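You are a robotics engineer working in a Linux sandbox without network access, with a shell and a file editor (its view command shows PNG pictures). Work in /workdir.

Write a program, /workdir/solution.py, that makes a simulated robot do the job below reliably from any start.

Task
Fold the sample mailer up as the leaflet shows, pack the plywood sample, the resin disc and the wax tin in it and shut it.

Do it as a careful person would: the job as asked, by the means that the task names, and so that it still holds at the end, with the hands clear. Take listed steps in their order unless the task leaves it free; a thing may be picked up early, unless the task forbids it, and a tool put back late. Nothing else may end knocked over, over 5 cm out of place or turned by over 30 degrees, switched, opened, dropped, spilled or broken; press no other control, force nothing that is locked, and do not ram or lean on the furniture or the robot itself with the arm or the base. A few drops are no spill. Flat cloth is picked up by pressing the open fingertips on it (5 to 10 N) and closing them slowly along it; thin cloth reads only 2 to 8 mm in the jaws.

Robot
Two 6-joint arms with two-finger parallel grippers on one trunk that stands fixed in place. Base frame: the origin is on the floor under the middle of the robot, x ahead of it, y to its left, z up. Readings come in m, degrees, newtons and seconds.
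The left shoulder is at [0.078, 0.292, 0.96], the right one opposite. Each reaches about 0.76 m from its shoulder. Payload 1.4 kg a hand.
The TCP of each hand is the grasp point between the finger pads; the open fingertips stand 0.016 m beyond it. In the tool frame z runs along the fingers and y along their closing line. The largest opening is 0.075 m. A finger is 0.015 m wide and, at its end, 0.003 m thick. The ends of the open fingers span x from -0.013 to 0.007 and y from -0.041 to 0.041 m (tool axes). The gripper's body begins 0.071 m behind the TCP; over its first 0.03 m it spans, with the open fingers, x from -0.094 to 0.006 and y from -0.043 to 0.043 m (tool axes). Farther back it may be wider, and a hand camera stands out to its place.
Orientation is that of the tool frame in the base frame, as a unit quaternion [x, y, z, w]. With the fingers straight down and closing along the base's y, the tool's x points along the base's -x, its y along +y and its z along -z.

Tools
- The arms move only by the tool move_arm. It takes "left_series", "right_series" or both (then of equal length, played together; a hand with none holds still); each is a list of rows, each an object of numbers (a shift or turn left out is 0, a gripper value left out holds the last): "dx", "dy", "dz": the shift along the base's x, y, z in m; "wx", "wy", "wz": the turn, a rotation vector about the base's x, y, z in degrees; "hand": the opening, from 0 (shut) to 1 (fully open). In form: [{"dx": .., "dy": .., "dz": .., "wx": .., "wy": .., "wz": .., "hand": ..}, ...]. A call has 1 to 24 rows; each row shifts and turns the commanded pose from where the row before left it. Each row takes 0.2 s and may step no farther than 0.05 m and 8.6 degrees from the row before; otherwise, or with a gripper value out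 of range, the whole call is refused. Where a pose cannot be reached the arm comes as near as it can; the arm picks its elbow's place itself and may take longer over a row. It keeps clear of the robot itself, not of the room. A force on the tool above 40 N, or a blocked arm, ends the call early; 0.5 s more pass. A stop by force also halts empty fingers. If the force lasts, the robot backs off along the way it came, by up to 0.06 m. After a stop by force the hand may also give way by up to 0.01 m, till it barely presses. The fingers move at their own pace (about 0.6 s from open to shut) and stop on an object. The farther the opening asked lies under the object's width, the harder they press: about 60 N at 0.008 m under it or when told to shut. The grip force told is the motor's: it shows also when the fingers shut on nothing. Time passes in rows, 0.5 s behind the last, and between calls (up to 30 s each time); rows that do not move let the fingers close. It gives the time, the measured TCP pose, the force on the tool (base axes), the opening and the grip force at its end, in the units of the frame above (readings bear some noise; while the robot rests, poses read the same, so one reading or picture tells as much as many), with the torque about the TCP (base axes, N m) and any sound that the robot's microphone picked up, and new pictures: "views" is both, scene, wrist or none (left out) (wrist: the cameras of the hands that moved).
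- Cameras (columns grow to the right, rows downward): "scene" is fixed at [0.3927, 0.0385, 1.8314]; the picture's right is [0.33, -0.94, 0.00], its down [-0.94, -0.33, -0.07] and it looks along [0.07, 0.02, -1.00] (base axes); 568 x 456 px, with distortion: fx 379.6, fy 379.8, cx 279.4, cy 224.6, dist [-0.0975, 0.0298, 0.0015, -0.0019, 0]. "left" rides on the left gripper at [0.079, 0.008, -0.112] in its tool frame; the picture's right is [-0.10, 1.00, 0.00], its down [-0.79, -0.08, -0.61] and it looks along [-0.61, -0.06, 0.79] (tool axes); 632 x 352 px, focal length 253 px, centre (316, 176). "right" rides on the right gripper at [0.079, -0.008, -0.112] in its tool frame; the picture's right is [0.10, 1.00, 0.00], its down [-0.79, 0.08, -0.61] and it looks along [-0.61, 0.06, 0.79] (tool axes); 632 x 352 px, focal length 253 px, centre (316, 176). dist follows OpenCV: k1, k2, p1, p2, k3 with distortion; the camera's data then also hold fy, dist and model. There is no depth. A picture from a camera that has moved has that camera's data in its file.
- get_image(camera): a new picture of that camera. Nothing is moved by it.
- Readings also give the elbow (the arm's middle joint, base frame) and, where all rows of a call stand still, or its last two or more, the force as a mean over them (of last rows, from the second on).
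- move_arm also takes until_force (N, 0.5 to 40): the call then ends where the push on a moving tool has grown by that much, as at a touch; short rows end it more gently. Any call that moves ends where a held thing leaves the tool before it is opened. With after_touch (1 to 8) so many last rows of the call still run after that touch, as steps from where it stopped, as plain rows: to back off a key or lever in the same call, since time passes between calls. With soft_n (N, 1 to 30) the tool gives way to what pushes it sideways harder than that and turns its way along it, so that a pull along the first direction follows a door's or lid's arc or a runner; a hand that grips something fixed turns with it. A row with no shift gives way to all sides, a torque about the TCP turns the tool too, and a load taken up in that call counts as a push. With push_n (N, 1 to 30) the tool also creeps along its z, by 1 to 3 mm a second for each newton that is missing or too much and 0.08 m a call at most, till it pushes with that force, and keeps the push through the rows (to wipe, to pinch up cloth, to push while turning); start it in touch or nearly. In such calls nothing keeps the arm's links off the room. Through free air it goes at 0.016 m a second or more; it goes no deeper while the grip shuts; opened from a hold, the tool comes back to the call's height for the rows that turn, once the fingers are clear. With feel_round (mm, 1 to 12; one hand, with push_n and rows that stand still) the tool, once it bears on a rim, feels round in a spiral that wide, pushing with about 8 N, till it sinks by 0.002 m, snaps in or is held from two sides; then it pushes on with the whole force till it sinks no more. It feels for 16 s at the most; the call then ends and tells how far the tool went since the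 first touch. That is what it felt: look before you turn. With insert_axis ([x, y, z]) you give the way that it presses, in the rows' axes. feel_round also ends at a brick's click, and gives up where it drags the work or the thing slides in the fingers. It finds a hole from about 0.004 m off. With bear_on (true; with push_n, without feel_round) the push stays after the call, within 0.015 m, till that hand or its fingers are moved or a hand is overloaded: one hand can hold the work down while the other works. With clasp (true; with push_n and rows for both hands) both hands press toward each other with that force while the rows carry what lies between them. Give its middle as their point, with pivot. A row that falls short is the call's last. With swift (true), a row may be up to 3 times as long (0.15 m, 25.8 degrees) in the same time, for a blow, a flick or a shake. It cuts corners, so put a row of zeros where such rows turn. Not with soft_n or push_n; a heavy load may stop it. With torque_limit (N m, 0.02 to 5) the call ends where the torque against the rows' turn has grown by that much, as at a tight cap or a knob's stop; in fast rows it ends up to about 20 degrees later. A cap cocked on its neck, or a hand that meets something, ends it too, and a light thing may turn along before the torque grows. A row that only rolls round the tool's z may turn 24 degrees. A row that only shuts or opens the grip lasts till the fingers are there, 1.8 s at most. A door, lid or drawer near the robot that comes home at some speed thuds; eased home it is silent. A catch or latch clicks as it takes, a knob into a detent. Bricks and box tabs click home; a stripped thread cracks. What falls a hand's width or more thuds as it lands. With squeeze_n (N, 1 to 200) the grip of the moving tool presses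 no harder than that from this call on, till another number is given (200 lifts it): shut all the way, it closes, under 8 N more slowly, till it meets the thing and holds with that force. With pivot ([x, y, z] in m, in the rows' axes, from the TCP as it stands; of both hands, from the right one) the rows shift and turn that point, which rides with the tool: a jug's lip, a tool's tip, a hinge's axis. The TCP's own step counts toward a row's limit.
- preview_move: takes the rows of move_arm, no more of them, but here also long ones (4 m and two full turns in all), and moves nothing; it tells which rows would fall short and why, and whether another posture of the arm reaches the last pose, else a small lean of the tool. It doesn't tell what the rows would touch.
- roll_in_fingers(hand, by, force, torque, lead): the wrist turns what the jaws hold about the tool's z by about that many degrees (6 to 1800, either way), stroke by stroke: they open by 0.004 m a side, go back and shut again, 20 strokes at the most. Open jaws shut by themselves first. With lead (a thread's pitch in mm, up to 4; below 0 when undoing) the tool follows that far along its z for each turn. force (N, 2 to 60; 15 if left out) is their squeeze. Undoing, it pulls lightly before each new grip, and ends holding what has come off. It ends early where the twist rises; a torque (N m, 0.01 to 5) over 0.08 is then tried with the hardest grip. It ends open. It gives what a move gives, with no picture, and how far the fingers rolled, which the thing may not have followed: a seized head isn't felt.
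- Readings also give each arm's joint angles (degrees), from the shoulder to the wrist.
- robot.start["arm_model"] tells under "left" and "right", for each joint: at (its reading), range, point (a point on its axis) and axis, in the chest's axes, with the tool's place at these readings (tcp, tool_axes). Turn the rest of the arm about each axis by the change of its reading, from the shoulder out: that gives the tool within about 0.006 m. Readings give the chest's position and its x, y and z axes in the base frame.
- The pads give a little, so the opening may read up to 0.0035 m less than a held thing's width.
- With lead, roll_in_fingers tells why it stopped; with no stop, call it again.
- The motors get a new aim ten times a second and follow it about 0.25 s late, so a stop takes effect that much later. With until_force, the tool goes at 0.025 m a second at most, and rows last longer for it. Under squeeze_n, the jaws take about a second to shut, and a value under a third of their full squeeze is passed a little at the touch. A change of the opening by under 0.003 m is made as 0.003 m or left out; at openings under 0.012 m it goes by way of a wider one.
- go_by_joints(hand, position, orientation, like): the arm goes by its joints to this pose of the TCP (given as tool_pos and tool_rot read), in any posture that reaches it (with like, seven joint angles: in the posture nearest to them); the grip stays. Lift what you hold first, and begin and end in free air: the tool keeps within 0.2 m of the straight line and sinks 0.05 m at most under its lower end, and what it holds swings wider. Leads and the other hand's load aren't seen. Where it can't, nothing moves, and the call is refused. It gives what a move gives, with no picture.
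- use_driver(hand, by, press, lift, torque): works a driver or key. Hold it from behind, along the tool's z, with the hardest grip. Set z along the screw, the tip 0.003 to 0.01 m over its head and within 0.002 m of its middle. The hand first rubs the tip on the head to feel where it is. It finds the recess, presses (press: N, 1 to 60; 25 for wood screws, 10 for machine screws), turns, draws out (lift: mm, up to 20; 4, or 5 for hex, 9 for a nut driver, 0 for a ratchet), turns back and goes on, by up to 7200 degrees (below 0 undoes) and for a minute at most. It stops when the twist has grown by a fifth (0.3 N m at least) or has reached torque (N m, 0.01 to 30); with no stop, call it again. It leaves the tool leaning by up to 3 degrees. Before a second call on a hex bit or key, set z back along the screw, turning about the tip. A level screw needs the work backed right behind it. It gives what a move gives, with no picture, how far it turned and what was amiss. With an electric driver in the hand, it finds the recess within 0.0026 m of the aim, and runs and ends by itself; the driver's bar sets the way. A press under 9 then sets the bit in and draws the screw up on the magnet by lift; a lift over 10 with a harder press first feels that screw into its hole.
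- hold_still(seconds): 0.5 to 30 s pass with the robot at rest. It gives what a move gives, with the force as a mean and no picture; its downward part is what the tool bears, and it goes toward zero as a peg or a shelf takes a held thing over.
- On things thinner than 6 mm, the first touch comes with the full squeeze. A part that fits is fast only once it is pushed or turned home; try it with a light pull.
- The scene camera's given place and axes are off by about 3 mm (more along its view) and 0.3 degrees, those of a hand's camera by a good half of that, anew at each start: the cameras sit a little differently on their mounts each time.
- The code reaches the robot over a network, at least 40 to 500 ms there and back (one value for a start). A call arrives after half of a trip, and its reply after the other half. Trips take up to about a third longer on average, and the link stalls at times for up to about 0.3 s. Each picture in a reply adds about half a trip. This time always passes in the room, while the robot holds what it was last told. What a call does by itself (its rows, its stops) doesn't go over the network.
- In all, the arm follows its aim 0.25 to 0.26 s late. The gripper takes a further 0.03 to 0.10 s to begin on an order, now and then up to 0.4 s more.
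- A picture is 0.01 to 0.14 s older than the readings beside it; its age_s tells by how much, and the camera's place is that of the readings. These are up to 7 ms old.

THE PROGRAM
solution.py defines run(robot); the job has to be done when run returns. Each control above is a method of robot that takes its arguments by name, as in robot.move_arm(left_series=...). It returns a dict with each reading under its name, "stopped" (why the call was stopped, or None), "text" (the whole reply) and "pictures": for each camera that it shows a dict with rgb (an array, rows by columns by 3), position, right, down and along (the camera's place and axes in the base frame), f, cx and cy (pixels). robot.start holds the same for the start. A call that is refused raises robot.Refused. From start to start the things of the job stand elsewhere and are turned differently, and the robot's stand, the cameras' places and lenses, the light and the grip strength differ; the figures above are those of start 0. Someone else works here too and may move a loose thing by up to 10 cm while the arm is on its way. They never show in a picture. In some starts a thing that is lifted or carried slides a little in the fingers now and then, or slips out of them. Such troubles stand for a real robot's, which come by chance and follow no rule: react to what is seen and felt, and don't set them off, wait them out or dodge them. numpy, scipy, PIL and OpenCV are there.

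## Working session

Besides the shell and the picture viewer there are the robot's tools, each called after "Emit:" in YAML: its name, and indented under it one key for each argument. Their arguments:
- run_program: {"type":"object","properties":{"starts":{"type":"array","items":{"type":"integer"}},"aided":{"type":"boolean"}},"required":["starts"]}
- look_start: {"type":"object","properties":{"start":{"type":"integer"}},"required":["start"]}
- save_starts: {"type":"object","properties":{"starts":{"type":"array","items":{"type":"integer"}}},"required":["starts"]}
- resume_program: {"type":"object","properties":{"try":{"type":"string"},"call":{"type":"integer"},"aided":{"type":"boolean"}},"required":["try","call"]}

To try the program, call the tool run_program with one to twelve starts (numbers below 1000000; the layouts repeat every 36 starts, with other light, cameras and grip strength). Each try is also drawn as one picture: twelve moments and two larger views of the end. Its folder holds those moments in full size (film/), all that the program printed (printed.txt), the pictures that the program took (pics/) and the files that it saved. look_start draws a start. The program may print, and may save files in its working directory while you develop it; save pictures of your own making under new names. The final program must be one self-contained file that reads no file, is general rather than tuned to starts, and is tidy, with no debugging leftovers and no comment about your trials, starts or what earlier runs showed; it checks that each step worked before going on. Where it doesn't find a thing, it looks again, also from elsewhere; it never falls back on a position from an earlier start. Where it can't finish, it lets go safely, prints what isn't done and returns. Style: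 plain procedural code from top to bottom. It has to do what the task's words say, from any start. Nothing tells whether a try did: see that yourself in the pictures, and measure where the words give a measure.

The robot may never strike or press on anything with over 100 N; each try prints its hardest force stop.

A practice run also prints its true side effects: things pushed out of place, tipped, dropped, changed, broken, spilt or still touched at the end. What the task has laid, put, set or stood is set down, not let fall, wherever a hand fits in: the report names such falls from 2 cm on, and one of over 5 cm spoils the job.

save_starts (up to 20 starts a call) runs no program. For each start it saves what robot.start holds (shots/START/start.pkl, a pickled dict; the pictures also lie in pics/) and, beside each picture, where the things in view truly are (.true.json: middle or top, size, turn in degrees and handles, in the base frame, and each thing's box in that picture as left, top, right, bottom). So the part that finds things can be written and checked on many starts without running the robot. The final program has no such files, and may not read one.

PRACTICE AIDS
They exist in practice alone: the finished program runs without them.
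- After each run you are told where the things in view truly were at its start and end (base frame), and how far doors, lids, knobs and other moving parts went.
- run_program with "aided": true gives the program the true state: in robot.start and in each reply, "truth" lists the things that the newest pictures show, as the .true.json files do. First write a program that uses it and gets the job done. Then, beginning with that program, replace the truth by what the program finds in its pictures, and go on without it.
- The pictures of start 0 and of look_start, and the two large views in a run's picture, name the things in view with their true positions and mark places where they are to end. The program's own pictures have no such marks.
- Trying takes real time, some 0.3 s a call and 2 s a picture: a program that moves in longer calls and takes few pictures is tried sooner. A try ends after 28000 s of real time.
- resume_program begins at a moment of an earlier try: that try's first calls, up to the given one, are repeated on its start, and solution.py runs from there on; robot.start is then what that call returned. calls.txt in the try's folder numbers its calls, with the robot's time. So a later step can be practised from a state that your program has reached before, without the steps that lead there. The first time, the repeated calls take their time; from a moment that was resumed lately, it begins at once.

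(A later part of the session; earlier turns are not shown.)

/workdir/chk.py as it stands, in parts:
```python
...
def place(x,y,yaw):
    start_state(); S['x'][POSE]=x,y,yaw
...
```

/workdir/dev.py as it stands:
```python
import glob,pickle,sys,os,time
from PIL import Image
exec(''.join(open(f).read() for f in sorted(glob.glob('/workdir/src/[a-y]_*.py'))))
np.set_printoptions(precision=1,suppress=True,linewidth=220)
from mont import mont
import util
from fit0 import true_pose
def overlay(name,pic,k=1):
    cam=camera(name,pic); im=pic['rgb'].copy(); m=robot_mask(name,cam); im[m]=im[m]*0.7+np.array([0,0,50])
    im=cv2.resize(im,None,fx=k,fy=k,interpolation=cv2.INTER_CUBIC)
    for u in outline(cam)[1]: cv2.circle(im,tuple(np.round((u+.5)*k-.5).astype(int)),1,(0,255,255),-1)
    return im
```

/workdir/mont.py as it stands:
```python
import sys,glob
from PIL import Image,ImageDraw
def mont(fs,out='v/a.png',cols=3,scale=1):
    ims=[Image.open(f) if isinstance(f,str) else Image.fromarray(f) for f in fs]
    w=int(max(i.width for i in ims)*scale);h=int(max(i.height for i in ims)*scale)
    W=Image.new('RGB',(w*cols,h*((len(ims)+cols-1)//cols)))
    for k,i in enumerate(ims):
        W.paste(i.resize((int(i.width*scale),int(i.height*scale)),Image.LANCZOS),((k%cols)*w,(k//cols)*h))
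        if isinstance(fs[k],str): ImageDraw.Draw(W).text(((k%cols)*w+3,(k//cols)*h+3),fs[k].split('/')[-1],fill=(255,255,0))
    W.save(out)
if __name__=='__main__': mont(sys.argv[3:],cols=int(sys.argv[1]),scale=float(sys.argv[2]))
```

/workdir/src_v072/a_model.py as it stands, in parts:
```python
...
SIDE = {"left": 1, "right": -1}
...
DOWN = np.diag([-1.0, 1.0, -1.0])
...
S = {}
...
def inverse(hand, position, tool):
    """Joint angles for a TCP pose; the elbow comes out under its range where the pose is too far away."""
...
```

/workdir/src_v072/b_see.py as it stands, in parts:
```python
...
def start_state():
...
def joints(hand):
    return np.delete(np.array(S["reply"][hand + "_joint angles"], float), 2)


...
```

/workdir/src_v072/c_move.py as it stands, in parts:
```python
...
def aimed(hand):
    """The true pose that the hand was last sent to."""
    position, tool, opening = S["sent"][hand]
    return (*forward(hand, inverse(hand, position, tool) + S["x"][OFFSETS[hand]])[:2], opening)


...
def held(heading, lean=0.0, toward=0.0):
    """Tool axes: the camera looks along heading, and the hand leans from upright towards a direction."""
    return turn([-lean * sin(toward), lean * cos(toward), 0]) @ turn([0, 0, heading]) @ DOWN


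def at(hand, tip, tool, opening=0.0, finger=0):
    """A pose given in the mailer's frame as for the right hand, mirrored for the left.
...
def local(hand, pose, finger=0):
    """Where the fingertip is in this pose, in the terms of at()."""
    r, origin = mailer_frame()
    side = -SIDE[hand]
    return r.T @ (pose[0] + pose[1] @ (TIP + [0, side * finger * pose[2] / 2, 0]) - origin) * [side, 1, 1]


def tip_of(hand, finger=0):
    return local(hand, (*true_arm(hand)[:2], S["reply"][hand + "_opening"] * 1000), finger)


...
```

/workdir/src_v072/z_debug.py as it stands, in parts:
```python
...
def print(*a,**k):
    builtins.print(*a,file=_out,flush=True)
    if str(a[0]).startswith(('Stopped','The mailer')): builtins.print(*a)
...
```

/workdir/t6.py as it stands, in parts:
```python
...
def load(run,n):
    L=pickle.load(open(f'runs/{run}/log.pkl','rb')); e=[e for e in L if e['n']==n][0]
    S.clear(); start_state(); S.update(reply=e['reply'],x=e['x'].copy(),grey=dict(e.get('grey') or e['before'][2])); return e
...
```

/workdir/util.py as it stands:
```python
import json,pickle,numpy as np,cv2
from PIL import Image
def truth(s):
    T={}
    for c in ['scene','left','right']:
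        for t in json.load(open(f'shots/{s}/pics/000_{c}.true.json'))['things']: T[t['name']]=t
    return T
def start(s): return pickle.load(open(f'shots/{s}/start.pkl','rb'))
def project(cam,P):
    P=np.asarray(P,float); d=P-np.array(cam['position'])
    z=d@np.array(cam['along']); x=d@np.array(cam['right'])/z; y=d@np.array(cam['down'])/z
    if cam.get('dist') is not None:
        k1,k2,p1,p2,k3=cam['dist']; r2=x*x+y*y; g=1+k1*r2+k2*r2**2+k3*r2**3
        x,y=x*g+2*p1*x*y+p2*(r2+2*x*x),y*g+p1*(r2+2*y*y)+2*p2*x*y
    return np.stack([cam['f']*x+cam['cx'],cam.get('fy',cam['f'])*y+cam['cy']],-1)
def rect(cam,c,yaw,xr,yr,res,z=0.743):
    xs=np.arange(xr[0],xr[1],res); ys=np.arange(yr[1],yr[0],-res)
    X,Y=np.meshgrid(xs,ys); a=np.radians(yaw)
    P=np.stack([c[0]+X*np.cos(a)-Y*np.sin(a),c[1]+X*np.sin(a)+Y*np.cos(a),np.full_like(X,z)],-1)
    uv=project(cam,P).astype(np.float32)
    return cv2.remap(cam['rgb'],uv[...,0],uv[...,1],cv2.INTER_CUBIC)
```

```bash
cd /workdir && for s in 89 48; do echo == $s; sed -n '/== stage 8/,$p' runs/072_start$s/debug.txt | cut -c1-260 | head -70; done
```

```text
== 89
    == stage 8
#879 998s/1777 above flap back=89.3 lid=-1.0 flap=38.5 LFE=89.4 LW=93.5 LO=89.5 LT=91.6 LI=87.7 RW=94.3 RO=89.5 RT=94.4 RI=84.9 M[421.   1. 741.] -90 t0
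   est  [421.9   0.7 -89.7] front=90~0 back=88~0 flap=37~1 LFE=90~2 LBE=89~2 LW=92~2 LO=89~0 LT=89~2 LI=90~2 RFE=90~2 RBE=90~2 RW=96~3 RO=89~0 RT=89~2 RI=90~2
#893 1014s/1798 in R [ 20.6 -25.   73.7] F[-2.8 -3.4  4.3] o34 front=90.2 back=91.3 lid=70.1 flap=112.7 LW=93.5 LT=91.6 LI=87.7 RW=94.3 RO=89.5 RT=94.4 RI=84.9 M[422.   1. 741.] -90 t0
#894 1015s/1800 down R [ 19.5 -33.1  66.3] F[ 0.1 -0.8  4.6] o50 front=89.7 back=91.3 lid=82.2 flap=96.8 LW=93.5 LT=91.6 LI=87.7 RW=94.3 RO=89.6 RT=94.4 RI=84.8 M[422.   1. 741.] -89 t0
#901 1021s/1808 pressed R [20.1 -8.3 57.4] F[-0.1  0.4 15.4] o50 front=89.1 back=91.3 lid=91.5 flap=88.1 LW=93.5 LT=91.6 LI=87.7 RW=94.3 RO=89.5 RT=94.4 RI=84.8 M[422.   1. 741.] -89 t0
   pic 907 scene 0.0
   pic 907 scene 0.0
    rival [0.0, np.float64(1.003831417624521), np.float64(1.0452961672473868)] [0.0, np.float64(1.0098360655737706), np.float64(1.035598705501618)] 11
   pic 907 scene 0.0
   pic 907 left 0.0
   pic 907 right 0.0
   pic 907 scene 0.0
   pic 907 left 0.0
   pic 907 right 0.51
    rival [0.0, 0.0, 0.0] [0.0, 0.0, np.float64(0.5088967971530249)] 1703
    sought [833.9 -36.1 -89.7] [ 0.   0.  50.9] near [422.4   0.1 -89.8] [  0.  100.4 104.5]
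#907 1028s/1818 shut [  0.  100.4 104.5] front=89.1 back=91.3 lid=91.5 flap=88.1 LW=93.5 LO=89.5 LT=91.6 LI=87.7 RW=94.3 RO=89.5 RT=94.4 RI=84.8 M[422.   1. 741.] -89 t0
   est  [422.4   0.1 -89.8] front=90~0 back=91~0 lid=88~3 flap=86~3 LFE=89~2 LBE=89~2 LW=92~2 LO=89~0 LT=89~2 LI=90~2 RFE=90~2 RBE=90~2 RW=96~3 RO=89~0 RT=89~2 RI=90~2
    TROUBLE the mailer does not look as it should
#914 1042s/1828 down R [ 21.3 -40.7  63.8] F[ 0.4 -0.4  1.1] o50 front=89.1 back=91.3 lid=91.5 LW=93.5 LO=89.5 LT=91.6 LI=87.7 RW=94.3 RO=89.5 RT=94.4 RI=84.8 
#919 1046s/1833 pressed R [ 21.8 -16.3  57.8] F[-2.8 -1.2 13.9] o50 front=89.1 back=91.3 lid=91.5 LW=93.5 LO=89.5 LT=91.6 LI=87.7 RW=94.3 RO=89.5 RT=94.4 RI=84.8 
   pic 925 scene 0.0
   pic 925 scene 0.0
    rival [0.0, np.float64(1.0466472303206997), np.float64(1.0096774193548388)] [0.0, np.float64(1.0191780821917809), np.float64(1.0096463022508038)] 22
   pic 925 scene 0.0
   pic 925 left 0.0
   pic 925 right 0.0
   pic 925 scene 0.0
   pic 925 left 0.0
   pic 925 right 0.0
    rival [0.0, 0.0, 0.0] [0.0, 0.0, 0.0] -193
    sought [836. -24. -90.] [0. 0. 0.] near [422.7   0.3 -89.7] [  0.  104.7 101. ]
#925 1053s/1845 shut [  0.  104.7 101. ] front=89.1 back=91.3 lid=91.5 LW=93.5 LO=89.5 LT=91.6 LI=87.7 RW=94.2 RO=89.5 RT=94.5 RI=84.8 
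   est  [422.7   0.3 -89.7] front=90~0 back=90~0 lid=86~1 flap=88~1 LFE=89~2 LBE=89~2 LW=92~2 LO=89~0 LT=89~2 LI=90~2 RFE=90~2 RBE=90~2 RW=96~3 RO=89~0 RT=88~2 RI=90~2
    TROUBLE the mailer does not look as it should
Stopped because the mailer does not look as it should. Not done: shutting the lid.
== 48
    == stage 8
#735 891s/1668 above flap back=89.3 lid=-1.6 flap=43.0 LFE=89.4 LW=93.9 LO=89.5 LT=94.4 LI=84.9 RW=82.2 RT=94.5 RI=84.8 M[421.  21. 741.] -92 t0
   est  [417.1  24.9 -91.5] front=90~0 back=88~0 flap=43~1 LFE=87~2 LBE=87~2 LW=94~1 LO=89~0 LT=89~2 LI=90~2 RFE=88~2 RBE=89~2 RW=86~3 RO=88~0 RT=89~2 RI=90~2
#747 906s/1698 in R [16.8 -0.2 89.4] F[ 2.5 -3.8 13.2] o35 front=89.9 back=91.3 lid=31.2 flap=140.9 LW=93.8 LO=89.5 LT=94.4 LI=84.9 RW=85.1 RT=95.2 RI=84.3 M[420.  22. 741.] -92 t0
#748 908s/1701 down R [15.7 -0.4 78.8] F[ 3.3 -1.3 12.8] o51 front=89.9 back=91.3 lid=29.0 flap=125.8 LW=93.8 LO=89.5 LT=94.4 LI=84.9 RW=85.2 RT=95.1 RI=84.4 M[420.  22. 741.] -92 t0
#749 908s/1703 pressed R [15.3 24.9 82.6] F[ 3.5 -2.8 13.1] o51 front=89.9 back=91.3 lid=29.6 flap=126.4 LW=93.8 LO=89.5 LT=94.4 LI=84.9 RW=85.2 RT=95.1 RI=84.4 M[420.  22. 741.] -92 t0
#760 918s/1724 pressed R [12.  32.8 63. ] F[ 4.9 -5.  20. ] o51 front=89.9 back=91.3 lid=27.7 flap=130.2 LW=93.8 LO=89.5 LT=94.4 LI=84.8 RW=85.6 RT=95.0 RI=84.4 M[420.  22. 741.] -92 t0
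   pic 766 scene 0.0
   pic 766 left 0.0
   pic 766 right 0.0
    guess {'lid': 30, 'flap': 75} 4306
   pic 766 scene 0.0
   pic 766 left 0.0
   pic 766 right 0.0
   pic 766 left 0.0
   pic 766 right 0.0
    guess {'lid': 0, 'flap': 75} 11980
    sought [ 372.  -130.4  -99.5] [96.9 86.4 85. ] near [417.1  24.9 -91.5] [0. 0. 0.]
#766 926s/1743 shut [96.9 86.4 85. ] front=89.9 back=89.2 lid=8.5 flap=84.8 LFE=89.4 LW=93.6 LO=89.5 LT=94.5 LI=84.8 RW=85.6 RT=94.9 RI=84.4 M[ 374. -135.  747.] -99 t6
   est  [ 372.  -130.4  -99.5] front=90~0 back=89~1 flap=86~1 LFE=87~2 LBE=86~2 LW=95~1 LO=89~0 LT=89~2 LI=90~2 RFE=88~2 RBE=89~2 RW=86~3 RO=88~0 RT=89~2 RI=90~2
   pic 770 scene 0.0
   pic 770 left 0.0
   pic 770 right 0.0
   pic 770 scene 0.0
   pic 770 left 0.0
   pic 770 right 0.0
    sought [ 676. -228. -118.] [0. 0. 0.] near [ 372.  -130.4  -99.5] [0. 0. 0.]
#770 930s/1755 above flap front=89.9 back=89.2 lid=5.7 flap=95.6 LFE=89.4 LBE=89.4 LW=93.6 LO=89.5 LT=94.6 LI=84.8 RW=85.6 RO=89.5 RT=94.9 RI=84.4 M[ 401. -187.  809.] -102 t27
   est  [ 372.  -130.4  -99.5] front=90~0 back=89~1 flap=86~1 LFE=87~2 LBE=86~2 LW=95~1 LO=89~0 LT=89~2 LI=90~2 RFE=88~2 RBE=89~2 RW=86~3 RO=88~0 RT=89~2 RI=90~2
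   !! 776 ['stopped in row 6 (right hand): the force on the tool passed its limit at 46 N (the readings are from after the stop); the commanded pose is now the measured one']
#776 938s/1774 in R [ 44.3  36.  128.3] F[-2.7 -3.1  7.6] o52 front=91.0 back=88.4 lid=50.3 flap=112.2 LFE=89.4 LW=93.6 LO=89.5 LT=94.7 LI=84.7 RW=88.1 RO=89.5 RI=84.4 M[ 381. -162.  786.] -115 t33
   !! 777 ['stopped in row 9 (right hand): the held thing left the tool; the commanded pose is now the measured one']
#777 941s/1782 down R [ 14.3 -16.7  58.6] F[ 0.8 -0.1  3.6] o50 front=91.0 back=89.0 lid=41.3 flap=99.8 LBE=89.4 LW=93.5 LT=94.8 LI=84.6 RW=88.1 RO=89.5 RI=84.4 M[ 312. -113.  769.] -97 t37
#784 947s/1794 pressed R [12.8 14.6 55.2] F[ 1.4 -0.6 13.1] o50 front=90.9 back=86.4 lid=48.1 flap=98.1 LBE=89.3 LW=93.5 LT=94.8 LI=84.5 RW=88.1 RO=89.5 RI=84.4 M[ 314. -113.  772.] -98 t41
   pic 790 scene 0.0
   pic 790 left 0.0
   pic 790 right 0.0
    guess {'lid': 30, 'flap': 75} 5771
   pic 790 scene 0.0
   pic 790 left 0.0
   pic 790 right 0.0
   pic 790 left 0.0
   pic 790 right 0.0
    guess {'lid': 0, 'flap': 45} 8004
   pic 790 left 0.0
   pic 790 right 0.6
    sought [ 302.6 -242.5 -106. ] [95.1  0.  60.1] near [ 372.  -130.4  -99.5] [0. 0. 0.]
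#790 954s/1810 shut [95.1  0.  60.1] front=90.7 back=88.9 lid=18.6 flap=66.1 LFE=89.4 LW=93.5 LO=89.5 LT=94.8 LI=84.5 RW=88.1 RO=89.5 RT=94.8 RI=84.4 M[ 302. -248.  756.] -105 t18
   est  [ 302.6 -242.5 -106. ] front=90~0 back=91~1 lid=-9~2 flap=45~6 LFE=86~2 LBE=86~2 LW=95~1 LO=89~0 LT=89~2 LI=90~2 RFE=88~2 RBE=89~2 RW=86~3 RO=88~0 RT=89~2 RI=90~2
   pic 794 scene 0.0
   pic 794 left 0.0
   pic 794 right 0.0
   pic 794 scene 0.0
   pic 794 left 0.0
   pic 794 right 0.0
    sought [ 680. -196. -138.] [0. 0. 0.] near [ 302.6 -242.5 -106. ] [0. 0. 0.]
#794 958s/1817 above flap front=90.6 back=89.3 lid=23.7 flap=65.5 LFE=89.4 LBE=89.4 LW=93.4 LO=89.5 LT=94.8 LI=84.5 RW=88.1 RT=94.8 RI=84.4 M[ 321. -348.  741.] -107 t0
   est  [ 302.6 -242.5 -106. ] front=90~0 back=91~1 lid=-9~2 flap=45~6 LFE=86~2 LBE=86~2 LW=95~1 LO=89~0 LT=89~2 LI=90~2 RFE=88~2 RBE=89~2 RW=86~3 RO=88~0 RT=89~2 RI=90~2
#808 974s/1834 in R [ 22.7 -39.1  66.5] F[-3.1 -0.7 -0.9] o34 front=90.6 back=90.8 lid=29.9 flap=81.8 LW=93.4 LO=89.6 LT=94.8 RW=88.1 RI=84.4 M[ 329. -351.  741.] -110 t0
#809 975s/1835 down R [ 23.2 -48.4  61.2] F[-0.5 -0.7  1.6] o50 front=90.6 back=90.8 lid=29.9 flap=81.8 LW=93.4 LO=89.6 LT=94.8 RW=88.1 RI=84.4 M[ 329. -351.  741.] -110 t0
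#817 982s/1841 pressed R [ 23.9 -24.   32.4] F[0.  0.8 1.9] o50 front=90.6 back=90.8 lid=29.9 flap=81.8 LW=93.4 LO=89.6 LT=94.8 RW=88.1 RI=84.4 M[ 329. -351.  741.] -110 t0
   pic 823 scene 0.0
   pic 823 left 0.0
   pic 823 right 0.0
    guess {'lid': 0, 'flap': 75} 8526
   pic 823 scene 0.0
   pic 823 left 0.0
   pic 823 right 0.0
   pic 823 left 0.66
    guess {'lid': 30, 'flap': 75} 8584
```

```bash
cd /workdir && sed -n '/== stage 7/,/== stage 8/p' runs/072_start48/debug.txt | cut -c1-260; for r in runs/07[02]_start*; do echo $r $(grep -h "pinched R\|pinched L" $r/debug.txt | grep -v "wing pinched" | sed -E 's/.*pinched (.) .*/\1 &/' | python3 -c "
import sys,re
for l in sys.stdin:
    h=l[0]; m=re.search(h+r'W=([\d.]+)',l); print(h,m and m.group(1),end=' ')
") '|' $(grep -h -m1 "above flap" $r/debug.txt | grep -oE "(LW|RW|flap|lid)=[-0-9.]+"); done
```

```text
    == stage 7
#652 794s/1427 front gripped R [ 46.7 -50.4  36.7] F[-0.3 -0.4 22.8] o3 front=89.4 back=89.3 lid=2.0 LW=15.4 LO=89.5 LT=94.1 RBE=89.4 RW=-1.0 RO=89.5 RT=94.2 RI=85.1 M[421.  21. 742.] -92 t0
#654 797s/1435 behind L [124.   79.  108.1] F[ 5.6  0.3 -1. ] o0 front=89.4 back=89.3 lid=2.0 LBE=89.4 LW=15.4 LO=89.5 LT=94.1 RBE=89.4 RW=-1.0 RO=89.5 RT=94.2 RI=85.1 M[421.  21. 742.] -92 t0
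#664 811s/1468 pinched L [ 57.5  42.3 107.1] F[0.3 2.  0.8] o13 front=89.4 lid=1.8 flap=0.8 LBE=89.4 LW=163.4 LT=94.2 LI=85.1 RBE=89.4 RO=89.5 RT=94.3 RI=85.0 M[421.  22. 741.] -92 t0
#668 815s/1482 check left wing front=89.4 back=89.2 lid=1.8 LW=93.9 LO=89.5 LT=94.2 LI=85.1 RBE=89.4 RW=-1.0 RO=89.5 RT=94.3 RI=85.0 M[421.  22. 742.] -92 t0
   est  [416.5  24.  -91.9] front=89~1 back=88~0 lid=4~1 LFE=88~2 LBE=89~2 LW=95~3 LO=89~0 LT=89~2 LI=90~2 RFE=89~2 RBE=89~2 RO=89~0 RT=90~2 RI=90~2
#683 830s/1507 front gripped L [ 46.8 -47.9  35.6] F[-0.8  1.  23.9] o3 front=89.8 back=89.4 lid=2.0 LBE=89.4 LW=93.9 LO=89.5 LT=94.2 LI=85.1 RW=-1.0 RO=89.5 RT=94.3 M[421.  22. 741.] -92 t0
#685 833s/1516 behind R [121.4  73.7 106.4] F[-3.6  0.1 -0.8] o0 front=89.9 back=89.4 lid=2.0 LBE=89.4 LW=93.9 LO=89.5 LT=94.2 LI=85.1 RW=-1.0 RO=89.5 RT=94.3 M[421.  22. 742.] -92 t0
#695 846s/1549 pinched R [ 57.9  39.  104.5] F[-0.6 -1.1  0.5] o13 front=90.3 lid=4.1 flap=0.8 LBE=89.4 LW=93.9 LO=89.5 LT=94.3 LI=85.0 RW=165.2 RT=94.5 RI=84.8 M[421.  22. 742.] -92 t0
#699 850s/1563 check right wing front=90.0 back=89.5 lid=1.9 LBE=89.4 LW=93.9 LO=89.5 LT=94.3 LI=85.0 RW=82.2 RO=89.5 RT=94.5 RI=84.8 M[421.  22. 742.] -92 t0
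   est  [416.   22.6 -92.3] front=89~1 back=88~0 lid=4~1 LFE=88~2 LBE=88~2 LW=95~2 LO=89~0 LT=89~2 LI=90~2 RFE=88~2 RBE=89~2 RW=95~8 RO=88~0 RT=90~2 RI=90~2
#714 866s/1595 front gripped L [ 46.2 -48.   36.8] F[-2.6  1.9 23.9] o3 front=89.8 back=89.6 lid=2.0 LW=93.9 LO=89.5 LT=94.3 LI=84.9 RW=82.2 RO=89.5 RT=94.5 RI=84.8 M[420.  22. 742.] -92 t0
#716 869s/1606 flap gripped R [ 56.   37.7 174.6] F[-2.4  0.1  0.6] o2 front=90.0 back=90.5 lid=5.6 flap=-4.7 LW=93.9 LO=89.5 LT=94.4 LI=84.9 RW=82.2 RT=94.5 RI=84.8 M[420.  21. 742.] -92 t0
#721 878s/1636 flap bent R [ 57.8  59.1 155.3] F[-3.6  1.2  3.5] o2 front=89.8 back=84.7 lid=-12.9 flap=83.3 LW=93.9 LO=89.5 LT=94.4 LI=84.9 RW=82.2 RT=94.5 RI=84.8 M[421.  21. 741.] -92 t0
#731 887s/1662 check flap back=89.3 lid=-1.6 flap=43.0 LFE=89.4 LW=93.9 LO=89.5 LT=94.4 LI=84.9 RW=82.2 RO=89.5 RT=94.5 RI=84.8 M[421.  21. 741.] -92 t0
   est  [416.4  24.2 -91.6] front=90~0 back=88~0 flap=43~1 LFE=87~2 LBE=87~2 LW=95~2 LO=89~0 LT=89~2 LI=90~2 RFE=88~2 RBE=89~2 RW=87~3 RO=88~0 RT=89~2 RI=90~2
   checkpoint 731
    == stage 8
runs/070_start22 L 162.5 R 165.2 | lid=-0.7 flap=42.8 LW=94.1 RW=95.1
runs/070_start23 L 163.4 R 165.2 | lid=-0.8 flap=42.8 LW=92.9 RW=95.0
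runs/070_start25 L 162.2 R 162.1 | lid=-6.6 flap=47.7 LW=93.4 RW=93.3
runs/070_start26 L 163.2 R 163.7 | lid=-1.1 flap=44.1 LW=92.7 RW=94.0
runs/070_start28 L 162.1 R 164.8 | lid=-0.8 flap=40.4 LW=93.4 RW=95.0
runs/070_start29 L 161.5 R 163.6 | lid=-0.8 flap=42.3 LW=92.6 RW=94.0
runs/070_start31 L 162.9 R 163.5 | lid=-2.7 flap=43.6 LW=93.5 RW=94.0
runs/070_start32 L 163.3 R 163.2 | lid=-1.7 flap=42.0 LW=93.8 RW=94.2
runs/070_start42 L 162.7 R 163.0 | lid=-4.5 flap=45.8 LW=93.4 RW=93.8
runs/070_start53 L 161.5 R 162.1 L 162.4 R 161.7 |
runs/070_start63 L 161.8 R 163.6 | lid=-2.3 flap=45.7 LW=93.0 RW=94.3
runs/070_start71 |
runs/072_start107 L 162.6 R 163.0 | lid=-2.7 flap=44.2 LW=93.2 RW=93.4
runs/072_start33 |
runs/072_start34 L 161.8 R 162.8 | lid=-1.0 flap=41.0 LW=91.8 RW=93.7
runs/072_start36 L 161.6 R 164.0 | lid=-3.4 flap=44.8 LW=93.0 RW=94.4
runs/072_start45 |
runs/072_start47 L 162.1 R 162.1 | lid=-1.9 flap=44.9 LW=93.2 RW=93.3
runs/072_start48 L 163.4 R 165.2 | lid=-1.6 flap=43.0 LW=93.9 RW=82.2
runs/072_start52 L 163.3 R 164.9 | lid=-0.7 flap=39.8 LW=94.2 RW=94.8
runs/072_start54 L 163.5 R 163.6 | lid=-2.6 flap=45.8 LW=93.7 RW=93.8
runs/072_start56 L 163.2 R 162.2 | lid=-0.9 flap=41.7 LW=93.8 RW=92.9
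runs/072_start57 L 163.2 R 163.9 | lid=-3.2 flap=44.5 LW=94.1 RW=94.4
runs/072_start89 L 162.6 R 164.0 | lid=-1.0 flap=38.5 LW=93.5 RW=94.3
```

```bash
cd /workdir && cat d20.py d21.py f.sh; python3 d20.py 072_start33 right 155 173 front,back 2>&1 | cut -c1-200; python3 d20.py 072_start33 left 165 173 "left wing" 2>&1 | cut -c1-200
```

```text
# d20.py RUN HAND A B KEYS [finger]: per call: tip (est mailer frame), aim, force, true angles, mailer
import sys,pickle
exec(open('/workdir/dev.py').read())
run,hand,a,b,keys=sys.argv[1],sys.argv[2],int(sys.argv[3]),int(sys.argv[4]),sys.argv[5].split(',')
f=int(sys.argv[6]) if len(sys.argv)>6 else 0
SH={'front wall':'front','back wall':'back','lid':'lid','tuck flap':'flap'}
for h in HANDS: SH.update({h+' '+x:h[0].upper()+y for x,y in (('front ear','FE'),('back ear','BE'),('lid wing','W'),('outer wall','O'),('wall top','T'),('inner wall','I'))})
start_state(); np.set_printoptions(precision=1,suppress=True,linewidth=200)
for n,sent,r,x in pickle.load(open(f'/workdir/runs/{run}/moves.pkl','rb')):
    if a<=n<=b:
        S.update(x=x,reply=r,sent=sent); T={t['name']:t for t in r.get('truth') or []}
        A={SH[k[14:]]:t['now'] for k,t in T.items() if k[14:] in SH}; m=T.get('sample mailer')
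        print(n,'tip',tip_of(hand,f),'aim',local(hand,aimed(hand),f),'F',np.array(r[hand+'_force']),'o%.0f'%(r[hand+'_opening']*1000),' '.join(f'{k}={A[k]:.0f}' for k in keys if k in A),(f"M{np.array(m['centre'])*1000} {m['yaw']:.0f} t{m['tilt']}" if m else ''))
# d21.py RUN N... : overlays of logged pictures (state before use | after)
import sys,pickle
exec(open('/workdir/dev.py').read())
start_state(); L=pickle.load(open(f'/workdir/runs/{sys.argv[1]}/log.pkl','rb')); ims=[]; seen=set()
for l in L:
    if l['n'] in map(int,sys.argv[2:]) and 'share' in l and (l['n'],l['name']) not in seen:
        seen.add((l['n'],l['name'])); S.update(x=l['x'],reply=l['reply'],grey=l['before'][2]); im=overlay(l['name'],l['picture'])
        if l['name']=='scene':
            c=project(camera('scene',l['picture']),mailer_frame()[1]).astype(int); im=cv2.resize(im[max(0,c[1]-66):c[1]+66,max(0,c[0]-118):c[0]+119],(632,352),interpolation=cv2.INTER_CUBIC)
        cv2.putText(im,f"{l['n']} {l['name']} {l['share']:.2f}",(5,20),0,0.6,(255,255,0),2); ims.append(im)
while len(ims)%3: ims.append(ims[0]*0)
Image.fromarray(np.vstack([np.hstack(ims[i:i+3]) for i in range(0,len(ims),3)])).save('/workdir/v/a.png')
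#!/bin/bash
# f.sh RUN START FROM TO [drop-regex]: lines between two stage marks
sed -n "/== stage $3/,/== stage $4/p" runs/$1_start$2/debug.txt | sed -E "s/ (${5:-xxx})=[-0-9.~]+//g; s/np\.(float|int)64//g" | cut -c1-${W:-200}
155 tip [50.3 19.2 89.3] aim [50. 20. 90.] F [0.9 2.1 0.3] o0 front=29 back=-0 M[399.   6. 742.] -93 t0
156 tip [44.7 19.1 71.1] aim [45. 20. 70.] F [-1.9 -1.   2.5] o0 front=29 back=-0 M[399.   6. 742.] -93 t0
158 tip [45.  18.8  7.2] aim [45. 20.  6.] F [-1.3 -1.7  1.8] o0 front=29 back=-0 M[399.   6. 742.] -93 t0
159 tip [44.8 18.5  4.4] aim [45. 20.  3.] F [-0.5 -0.3  2.1] o0 front=29 back=0 M[399.   6. 741.] -93 t0
160 tip [43.6 20.   3.8] aim [45. 20. -0.] F [-2.1 -1.6  7.1] o0 front=29 back=0 M[401.   7. 741.] -93 t0
161 tip [43.2 21.2  3.3] aim [45.  20.  -2.2] F [-3.5 -3.1  9. ] o0 front=29 back=0 M[402.   8. 741.] -93 t0
162 tip [42.4 23.1  2.9] aim [45. 20. -4.] F [-4.9 -2.3 10.7] o0 front=29 back=0 M[404.   9. 741.] -93 t0
163 tip [41.1 24.2  2.5] aim [45.  20.  -5.5] F [-6.7 -4.8 13. ] o0 front=29 back=0 M[405.  10. 741.] -93 t0
164 tip [40.3 25.   2.5] aim [45.  20.  -6.7] F [-6.  -3.8 14.8] o0 front=29 back=0 M[406.  11. 741.] -93 t0
165 tip [40.3 25.   2.5] aim [45.  20.  -7.7] F [-6.4 -5.1 14.1] o0 front=29 back=0 M[406.  11. 741.] -93 t0
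166 tip [39.4 26.6  2.2] aim [45.  20.  -8.7] F [-9.4 -5.9 16.9] o0 front=29 back=0 M[408.  12. 741.] -93 t0
167 tip [39.  27.3  2. ] aim [45.  20.  -9.7] F [-6.6 -4.5 16.9] o0 front=29 back=0 M[408.  12. 741.] -93 t0
168 tip [38.2 28.   2.1] aim [ 45.   20.  -10.7] F [-7.4 -4.4 17.3] o0 front=29 back=0 M[409.  13. 741.] -93 t0
169 tip [37.5 28.9  1.9] aim [ 45.   20.  -11.7] F [-7.1 -5.9 19.3] o0 front=29 back=0 M[410.  13. 741.] -93 t0
171 tip [41.7 22.3  1.9] aim [ 49.4  13.2 -11.9] F [-7.3 -5.  18.5] o0 front=29 back=0 M[411.  14. 741.] -93 t0
172 tip [40.  25.4  5. ] aim [ 49.4  13.2 -11.9] F [-0.5 -0.3  2.2] o0 front=30 back=0 M[414.  13. 741.] -95 t0
173 tip [40.2 25.2  4.6] aim [40.  25.4  5. ] F [-0.8 -0.6  2. ] o0 front=30 back=-0 M[413.   7. 742.] -99 t0
165 tip [192.1  82.7 118.6] aim [191.9  83.1 120. ] F [ 0.8 -0.2 -0.7] o0  M[406.  11. 741.] -93 t0
166 tip [192.1  82.7 118.6] aim [191.9  83.1 120. ] F [ 0.8  0.  -1.1] o0  M[408.  12. 741.] -93 t0
167 tip [192.1  82.7 118.6] aim [191.9  83.1 120. ] F [1.  0.4 0. ] o0  M[408.  12. 741.] -93 t0
168 tip [192.1  82.7 118.6] aim [191.9  83.1 120. ] F [ 1.   0.1 -0.9] o0  M[409.  13. 741.] -93 t0
169 tip [192.1  82.7 118.6] aim [191.9  83.1 120. ] F [-0.2  0.5 -0.6] o0  M[410.  13. 741.] -93 t0
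171 tip [146.  163.5   5.5] aim [146.  164.7   5. ] F [ 2.4  0.3 -0.1] o0  M[411.  14. 741.] -93 t0
172 tip [112.6 166.5   9.9] aim [ 89.  164.7   5. ] F [-7.4  0.   0.3] o0  M[414.  13. 741.] -95 t0
173 tip [ 82.2  53.7 113.1] aim [ 80.   52.7 118. ] F [ 5.2 -1.3 -0.7] o0  M[413.   7. 742.] -99 t0
```

```bash
cd /workdir && cat > d25.py <<'E'
# d25.py RUN HAND A B : joints, force, text
import sys,pickle
exec(open('/workdir/dev.py').read())
run,hand,a,b=sys.argv[1],sys.argv[2],int(sys.argv[3]),int(sys.argv[4])
start_state()
for n,sent,r,x in pickle.load(open(f'/workdir/runs/{run}/moves.pkl','rb')):
    if a<=n<=b:
        S.update(x=x,reply=r,sent=sent)
        print(n,tip_of(hand),'aim',local(hand,aimed(hand)),'q',joints(hand),'F',np.array(r[hand+'_force']),x[:3],[t[:200] for t in r['text'].split('\n') if t and not t.startswith(('left_','right_','time','chest','stops so'))])
E
python3 d25.py 072_start33 left 143 147;python3 d25.py 072_start33 left 170 173; python3 d25.py 072_start33 left 194 197; python3 d25.py 072_start33 left 217 220; python3 d25.py 072_start45 left 151 154; grep -h wedged runs/072_*/debug.txt runs/070_*/debug.txt | cut -c1-170 | sed -E 's/ (RBE|RW|RO|LBE|LFE|RFE|LO)=[0-9.]+//g' | grep front=2 | head -40
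```

```text
144 [146.8 164.4   4.4] aim [146. 165.   5.] q [-0.3 77.8 47.  43.3 36.9 13.3] F [-9.8 -1.1  3.1] [403.8   7.7 -91.6] ["left joints allow a turn about the tool's z of: [130.0, -100.0]"]
145 [ 91.4 164.7   2.3] aim [ 89. 165.   5.] q [ 5.7 75.6 52.9 32.1 38.8 22.7] F [ 8.3  2.1 -2.9] [403.8   7.7 -91.6] ["left joints allow a turn about the tool's z of: [140.0, -90.0]"]
146 [ 83.3  15.6 197.1] aim [ 80.   11.8 203.3] q [  9.   20.7 104.3  31.2  41.6  27.3] F [5.2 1.5 0.6] [403.8   7.7 -91.6] ["left joints allow a turn about the tool's z of: [150.0, -90.0]"]
147 [ 83.   15.3 197.2] aim [ 80.   11.8 203.3] q [  9.   20.7 104.3  31.2  41.6  27.3] F [ 4.1  1.9 -1.3] [403.8   7.7 -91.6] []
171 [146.  163.5   5.5] aim [146.  164.7   5. ] q [ 0.1 89.4 22.5 57.7 36.9 11.1] F [ 2.4  0.3 -0.1] [413.5  12.2 -93.7] ["left joints allow a turn about the tool's z of: [130.0, -110.0]"]
172 [112.6 166.5   9.9] aim [ 89.  164.7   5. ] q [ 3.3 83.1 36.  44.7 36.3 17.8] F [-7.4  0.   0.3] [413.5  12.2 -93.7] ["left joints allow a turn about the tool's z of: [140.0, -100.0]", 'stopped in row 5 (left hand): the force on the tool passed its limit at 40 N (the readings are from after the stop); the commanded pose is now the measured one']
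173 [ 82.2  53.7 113.1] aim [ 80.   52.7 118. ] q [ 7.9 40.7 93.1 26.4 40.3 22.9] F [ 5.2 -1.3 -0.7] [413.5  12.2 -93.7] ["left joints allow a turn about the tool's z of: [140.0, -90.0]"]
195 [144.5 133.  -12.7] aim [142.4 132.2 -11.3] q [ 1.9 92.9 19.3 58.3 38.3 14.7] F [-4.9 -0.7  2.9] [424.3  11.2 -99.4] ["left joints allow a turn about the tool's z of: [130.0, -100.0]"]
196 [136.7 147.5   2.4] aim [ 88.6 144.6 -13.8] q [ 2.4 91.4 20.3 53.9 36.6 18.3] F [-0.4  0.2  1.6] [424.3  11.2 -99.4] ["left joints allow a turn about the tool's z of: [140.0, -100.0]", 'stopped in row 4 (left hand): the force on the tool passed its limit at 40 N (the readings are from after the stop); the commanded pose is now the measured one']
197 [ 81.4  42.5 107. ] aim [ 80.   42.5 113.3] q [ 8.3 43.1 90.9 25.8 40.  24.2] F [ 4.  -0.1 -1.3] [424.3  11.2 -99.4] ["left joints allow a turn about the tool's z of: [150.0, -90.0]"]
218 [142.5 122.5   1. ] aim [140.1 121.5 -10.5] q [ 3.1 91.  21.  55.4 37.4 18. ] F [5.3 0.6 1.4] [ 433.     6.6 -103.3] ["left joints allow a turn about the tool's z of: [140.0, -100.0]", 'stopped in row 6 (left hand): the force on the tool passed its limit at 40 N (the readings are from after the stop); the commanded pose is now the measured one']
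219 [134.4 126.1   1.9] aim [ 87.5 135.4 -12.9] q [ 4.  89.3 24.5 52.  37.7 20.7] F [-7.   0.3  3.5] [ 433.     6.6 -103.3] ["left joints allow a turn about the tool's z of: [140.0, -100.0]", 'stopped in row 4 (left hand): the force on the tool passed its limit at 40 N (the readings are from after the stop); the commanded pose is now the measured one']
220 [125.6 127.7   0.4] aim [ 80.   35.1 109. ] q [ 4.8 89.9 23.9 51.3 38.  22.8] F [ 3.9 -0.4 -1.4] [ 433.     6.6 -103.3] ["left joints allow a turn about the tool's z of: [140.0, -90.0]", 'stopped in row 3 (left hand): the force on the tool passed its limit at 40 N (the readings are from after the stop); the commanded pose is now the measured one']
152 [145.9 168.4   7.9] aim [146. 165.   5.] q [-1.1 89.8 21.3 58.  34.1 13.6] F [-0.4  0.7  0.7] [404.3   9.3 -94.6] ["left joints allow a turn about the tool's z of: [130.0, -100.0]"]
153 [122.1 171.1  13. ] aim [ 89. 165.   5.] q [ 1.1 82.7 35.8 45.5 33.7 19.1] F [-7.  -0.4  1.8] [404.3   9.3 -94.6] ["left joints allow a turn about the tool's z of: [140.0, -100.0]", 'stopped in row 5 (left hand): the force on the tool passed its limit at 40 N (the readings are from after the stop); the commanded pose is now the measured one']
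154 [ 82.3  54.8 116.2] aim [ 80.   52.7 118.3] q [ 6.5 39.9 94.1 25.6 37.1 25.8] F [ 4.5  0.4 -0.3] [404.3   9.3 -94.6] ["left joints allow a turn about the tool's z of: [150.0, -90.0]"]
#393 386s/575 wedged L [ 92.5 155.    3.9] F[ 4.5  1.4 -1.6] o0 front=29.3 LW=51.9 M[456. -10. 741.] -96 t0
#172 205s/316 wedged L [112.6 166.5   9.9] F[-7.4  0.   0.3] o0 front=29.5 back=0.5 LW=33.9 M[414.  13. 741.] -95 t0
#196 236s/369 wedged L [136.7 147.5   2.4] F[-0.4  0.2  1.6] o0 front=29.8 LW=31.2 M[423.  12. 742.] -99 t0
#219 266s/412 wedged L [134.4 126.1   1.9] F[-7.   0.3  3.5] o0 front=29.9 LW=31.4 M[430.   8. 741.] -103 t0
#271 331s/500 wedged L [130.2 127.4   1.6] F[ 2.2  0.2 -0.4] o0 front=29.9 LW=31.4 M[412.  20. 741.] -102 t0
#163 173s/294 wedged L [ 92.2 166.7   2.7] F[-3.2  2.5  1. ] o0 front=29.0 LW=49.8 M[413.  -5. 741.] -93 t0
#218 250s/385 wedged L [ 92.5 165.1   2.5] F[ 5.   1.4 -1.8] o0 front=29.4 LW=51.7 M[403.  -1. 741.] -89 t0
#153 190s/321 wedged L [122.1 171.1  13. ] F[-7.  -0.4  1.8] o0 front=29.2 LW=28.2 M[413.  13. 742.] -94 t0
#175 220s/368 wedged L [140.5 143.1   3.9] F[ 4.   1.1 -0.2] o0 front=29.4 LW=27.5 M[412.   1. 742.] -99 t0
#198 252s/419 wedged L [127.7 119.9   5.2] F[1.9 0.4 0.3] o0 front=29.6 LW=29.8 M[424.   0. 742.] -105 t0
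#281 353s/561 wedged L [125.5 125.5   2.3] F[-4.5  1.7  3.1] o0 front=29.7 LW=30.0 M[422.  12. 742.] -103 t0
#305 383s/620 wedged L [122.5 120.7   2.3] F[ 1.7 -0.1  1.2] o0 front=29.7 LW=30.0 M[431.  17. 742.] -103 t0
#331 416s/679 wedged L [123.6 120.3   1.9] F[4.2 0.7 1.5] o0 front=29.8 LW=22.1 M[444.  27. 741.] -101 t0
#179 212s/352 wedged L [ 90.4 167.2   1.4] F[-7.2  1.5  0.7] o0 front=28.9 back=0.3 LW=51.7 M[377.   6. 741.] -93 t0
#188 219s/366 wedged L [ 91.5 165.1   3.7] F[-8.1  0.5  2.1] o0 front=28.3 back=0.5 LW=52.0 M[399.   9. 741.] -90 t0
#217 270s/423 wedged L [ 91.6 164.5   2.2] F[11.5  1.4 -5.5] o0 front=29.2 LW=51.1 M[408.   5. 741.] -94 t0
#186 189s/327 wedged L [ 91.  166.9   4.9] F[-0.5  2.6  0.4] o0 front=28.6 LW=51.2 M[408.  -8. 741.] -90 t0
#201 197s/327 wedged L [ 91.5 165.8   3.3] F[-6.5  2.3  1.8] o0 front=28.4 LW=51.7 M[408.  -1. 741.] -91 t0
#228 281s/438 wedged L [ 92.1 164.    1.7] F[ 5.3  2.4 -2.8] o0 front=28.3 LW=51.9 M[360.  -2. 741.] -91 t0
#272 289s/444 wedged L [ 92.3 164.5   3. ] F[ 3.9  1.7 -1.4] o0 front=29.0 LW=51.4 M[423.   3. 741.] -92 t0
#159 205s/291 wedged L [ 91.2 165.3   3.1] F[11.3  0.1 -4.7] o0 front=28.9 LW=51.1 M[413.  -1. 741.] -93 t0
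#184 214s/312 wedged L [ 91.3 163.8   2.1] F[ 7.6  0.5 -3.2] o0 front=28.3 LW=49.2 M[410.   6. 741.] -92 t0
#170 197s/283 wedged L [ 92.1 164.4   3. ] F[ 4.4  0.6 -2.1] o0 front=27.8 LW=49.8 M[399. -10. 741.] -92 t0
#165 173s/264 wedged L [ 91.2 165.1   4.1] F[ 2.4  2.2 -1. ] o0 front=27.9 LW=49.9 M[407.   8. 741.] -92 t0
#208 260s/376 wedged L [ 94.  164.1   1.9] F[-2.2  2.2 -0.9] o0 front=28.8 LW=45.2 M[399.  23. 741.] -90 t0
#237 254s/371 wedged L [ 91.3 163.3   3.1] F[ 2.4  1.2 -1.7] o0 front=28.5 LW=49.6 M[398.   5. 741.] -89 t0
#198 205s/311 wedged L [ 92.1 164.9   4.7] F[ 1.9  0.8 -0.2] o0 front=28.2 LW=50.8 M[397.  -8. 741.] -90 t0
#155 176s/265 wedged L [ 92.1 164.6   4.5] F[0.7 2.7 0.4] o0 front=29.4 LW=50.5 M[388.  -7. 741.] -90 t0
#156 167s/253 wedged L [ 91.6 163.8   2. ] F[ 5.7  1.6 -1.7] o0 front=28.4 lid=0.4 LW=48.8 M[407.   7. 741.] -91 t0
#243 264s/396 wedged L [ 92.3 163.8   4.3] F[2.4 1.1 0.2] o0 front=29.2 LW=49.9 M[411.  -4. 741.] -93 t0
#271 284s/422 wedged L [ 87.9 164.5   2.2] F[ 2.7  3.  -1.7] o0 front=29.4 back=0.3 LW=51.6 M[326.   5. 741.] -94 t0
```

```bash
cd /workdir && cat > k9.py <<'E'
exec(open('chk.py').read())
def say(*a,**k): pass
h='left'
for X,Y,W in ((385,0,-90),(397,0,-90),(410,0,-90),(415,10,-94),(425,0,-90),(425,10,-99),(440,0,-90),(460,0,-90),(462,-10,-96),(475,-20,-98)):
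  place(X,Y,W)
  x, y, _ = at(h, (100, 166, 0), DOWN)[0]; d=np.hypot(x - 60, y - 300 * SIDE[h])
  row=f'{X} {Y} {W} d={d:.0f} '
  for far in (0,15,30,50,70,90,110):
    tool, y = held(80 - 0.25 * far, 54, -12 - 0.25 * far), 165 - 0.2 * far
    e=min(inverse(h,*at(h,p,tool)[:2])[2] for p in ((146,y,5),(89,y,5)))
    t2=held(90, 22 + 0.22 * far, -77); e2=min(inverse(h,*at(h,(x,166-0.2*far,2),t2,60,-1)[:2])[2] for x in (143,112))
    t3=held(120, 24 + 0.1 * far, -45 - 0.3 * far); e3=inverse('right',*at('right',(58,128,0),t3)[:2])[2]
    row+=f' | {far}: {e:.0f} {e2:.0f} {e3:.0f}'
  print(row)
E
python3 k9.py; python3 d25.py 072_start107 left 340 395 | grep -E "^(34|35|36|39)" | cut -c1-140 | head -40
```

```text
385 0 -90 d=530  | 0: 66 66 78 | 15: 74 75 81 | 30: 81 82 85 | 50: 90 90 88 | 70: 97 98 91 | 90: 104 104 94 | 110: 109 111 95
397 0 -90 d=541  | 0: 59 61 73 | 15: 69 70 77 | 30: 77 77 81 | 50: 86 86 84 | 70: 93 94 88 | 90: 100 101 90 | 110: 106 107 91
410 0 -90 d=553  | 0: 51 54 68 | 15: 62 64 72 | 30: 71 72 76 | 50: 81 82 80 | 70: 89 90 83 | 90: 96 97 86 | 110: 101 104 87
415 10 -94 d=565  | 0: 14 46 68 | 15: 41 58 72 | 30: 55 67 76 | 50: 68 78 79 | 70: 78 86 82 | 90: 86 94 85 | 110: 93 101 86
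425 0 -90 d=567  | 0: 38 43 60 | 15: 53 56 65 | 30: 63 65 69 | 50: 74 76 74 | 70: 83 85 78 | 90: 91 93 81 | 110: 97 99 82
425 10 -99 d=586  | 0: 14 14 70 | 15: 14 44 73 | 30: 14 56 76 | 50: 43 69 80 | 70: 59 79 82 | 90: 71 87 84 | 110: 80 94 85
440 0 -90 d=581  | 0: 14 26 52 | 15: 41 46 58 | 30: 55 58 63 | 50: 67 70 68 | 70: 77 79 72 | 90: 85 88 75 | 110: 92 95 77
460 0 -90 d=600  | 0: 14 14 36 | 15: 14 24 45 | 30: 39 45 51 | 50: 57 60 58 | 70: 68 71 63 | 90: 77 81 67 | 110: 84 88 69
462 -10 -96 d=621  | 0: 14 14 50 | 15: 14 14 56 | 30: 14 14 61 | 50: 14 48 66 | 70: 47 62 70 | 90: 61 73 73 | 110: 71 81 74
475 -20 -98 d=641  | 0: 14 14 47 | 15: 14 14 53 | 30: 14 14 58 | 50: 14 25 64 | 70: 14 49 68 | 90: 45 63 70 | 110: 58 73 72
340 [114.  157.8   5.8] aim [112.7 157.9   1.9] q [20.7 65.  57.8 28.1 92.8 16. ] F [-6.3  2.4  4.2] [449.1  -4.3 -92.8] ["left joints allow
341 [114.4 157.9   5.7] aim [112.7 157.9   0.4] q [20.6 65.1 57.7 28.2 92.9 16. ] F [ 2.5 -1.5  6.4] [449.1  -4.3 -92.8] ["left joints allow
342 [114.5 157.6   5.1] aim [112.7 157.9  -0.6] q [20.7 65.1 57.7 28.2 93.  16. ] F [ 1.2 -1.2  8.2] [449.1  -4.3 -92.8] ["left joints allow
343 [112.6 158.3   7.1] aim [110.7 157.9   5.3] q [20.9 65.2 57.2 28.5 93.1 16.1] F [-5.3  3.4  1.6] [449.1  -4.3 -92.8] ["left joints allow
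344 [103.7 159.    6.3] aim [100.7 157.9   4.3] q [21.8 66.2 55.3 29.4 93.8 16.8] F [-5.8  2.6  1.4] [449.1  -4.3 -92.8] ["left joints allow
345 [ 98.9 158.7   5.4] aim [ 92.7 157.9   3.3] q [22.6 67.  53.8 30.4 94.9 17.4] F [-7.6  5.5  2.6] [449.1  -4.3 -92.8] ["left joints allow
346 [ 97.6 159.    5.5] aim [ 87.7 157.9   2.8] q [23.  67.5 52.7 31.2 95.9 17.7] F [-7.5  6.8  1.2] [449.1  -4.3 -92.8] ["left joints allow
347 [ 97.1 158.9   4.8] aim [ 82.7 157.9   2.8] q [23.3 68.1 51.6 32.2 97.  17.9] F [-6.7  7.1  3.4] [449.1  -4.3 -92.8] ["left joints allow
348 [ 78.9 157.5  38.5] aim [ 71.2 157.9  41.3] q [24.7 66.6 46.8 38.3 96.4 19.3] F [-7.9  4.9 -1.2] [449.1  -4.3 -92.8] ["left joints allow
349 [ 78.1 157.7  39.7] aim [ 71.2 157.9  41.3] q [24.7 66.5 46.7 38.4 96.2 19.3] F [-0.4  1.2 -0.9] [449.1  -4.3 -92.8] []
350 [118.7 158.7  48.4] aim [117.7 157.9  48.4] q [20.2 60.9 55.8 34.  92.7 15.8] F [ 6.  -2.6 -0.5] [449.1  -4.3 -92.8] ["left joints allow
352 [118.9 157.7  47.2] aim [118.1 157.7  48.3] q [20.2 60.9 56.  34.  92.8 15.8] F [ 3.8 -2.   0.1] [449.3  -4.6 -92.8] ["right joints allo
353 [118.9 157.7  47.3] aim [118.1 157.7  48.3] q [20.2 60.9 56.  34.  92.8 15.8] F [ 4.4 -1.8 -1.2] [449.3  -4.6 -92.8] ["right joints allo
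355 [117.8 158.6  47.3] aim [117.  158.6  48.2] q [20.2 60.9 56.  34.  92.8 15.8] F [ 4.1 -1.6  0.3] [448.3  -3.8 -92.8] ["right joints allo
356 [117.8 158.6  47.3] aim [117.  158.6  48.2] q [20.2 60.9 56.  34.  92.8 15.8] F [ 3.7 -1.7 -0.1] [448.3  -3.8 -92.8] ["right joints allo
357 [117.8 158.6  47.4] aim [117.  158.6  48.2] q [20.2 60.9 56.  34.  92.8 15.8] F [ 2.3 -1.2  0.1] [448.3  -3.8 -92.8] ["right joints allo
358 [117.8 158.6  47.4] aim [117.  158.6  48.2] q [20.2 60.9 56.  34.  92.8 15.8] F [ 3.8 -0.8 -0.5] [448.3  -3.8 -92.8] ["right joints allo
359 [117.8 158.6  47.4] aim [117.  158.6  48.2] q [20.2 60.9 56.  34.  92.8 15.8] F [ 3.2 -1.5 -1.2] [448.3  -3.8 -92.8] ["right joints allo
360 [117.8 158.6  47.4] aim [117.  158.6  48.2] q [20.2 60.9 56.  34.  92.8 15.8] F [ 3.2 -0.5 -1.3] [448.3  -3.8 -92.8] ["right joints allo
361 [117.8 158.6  47.4] aim [117.  158.6  48.2] q [20.2 60.9 56.  34.  92.8 15.8] F [ 3.1 -1.5 -1. ] [448.3  -3.8 -92.8] ["right joints allo
362 [117.8 158.6  47.5] aim [117.  158.6  48.2] q [20.2 60.9 56.  34.  92.8 15.8] F [ 2.8 -1.5 -1.6] [448.3  -3.8 -92.8] ["right joints allo
364 [147.2 156.8   6.9] aim [146.  157.2   5. ] q [ 3.1 80.  42.9 32.6 42.1 30.1] F [-5.2  0.4  3. ] [449.4  -4.6 -92.8] ["left joints allow
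365 [ 91.8 156.9   3.7] aim [ 89.  157.2   5. ] q [ 8.8 78.6 47.6 23.1 44.8 38.3] F [ 5.3  2.2 -2.1] [449.4  -4.6 -92.8] ["left joints allow
366 [ 85.   14.7 192.3] aim [ 80.    9.6 195.8] q [ 11.7  24.8 101.1  20.6  48.   41.6] F [ 5.9  1.  -1.4] [449.4  -4.6 -92.8] ["left joints
367 [ 84.3  14.1 192.4] aim [ 80.    9.6 195.8] q [ 11.8  24.7 101.   20.7  48.   41.5] F [ 2.6  0.9 -2.6] [449.4  -4.6 -92.8] []
368 [ 80.9 142.9  77.8] aim [ 80.  142.4  76.3] q [10.1 64.8 58.2 25.2 45.7 39.8] F [-10.2   1.5   0.3] [449.4  -4.6 -92.8] ["left joints al
369 [150.8 147.6  65. ] aim [150.  147.2  63. ] q [ 2.6 68.8 52.3 34.1 42.  30.2] F [-7.4 -1.   1.2] [449.4  -4.6 -92.8] ["left joints allow
390 [194.9  83.7 121.1] aim [193.3  83.6 120. ] q [ 4.4 65.3 32.9 75.6 61.7  7. ] F [-0.1 -0.3 -0.8] [451.3  -7.1 -94.1] ["right joints allo
392 [146.4 153.9   7.4] aim [146. 155.   5.] q [ 3.3 84.7 33.5 36.1 42.2 31.6] F [-9.8  1.1  3.6] [459.4  -2.7 -94.8] ["left joints allow a 
393 [ 92.5 155.    3.9] aim [ 89. 155.   5.] q [ 8.9 82.1 40.4 26.2 45.4 39.2] F [ 4.5  1.4 -1.6] [459.4  -2.7 -94.8] ["left joints allow a 
394 [ 90.8  62.2 102.9] aim [ 80.   52.2 108.4] q [10.5 43.5 91.7 10.8 49.9 40.5] F [ 8.1  3.  -2. ] [459.4  -2.7 -94.8] ["left joints allow
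395 [ 88.7  60.9 104.3] aim [ 80.   52.2 108.4] q [10.6 43.5 91.7 10.8 49.2 40.7] F [ 3.3  2.3 -0.5] [459.4  -2.7 -94.8] []
```

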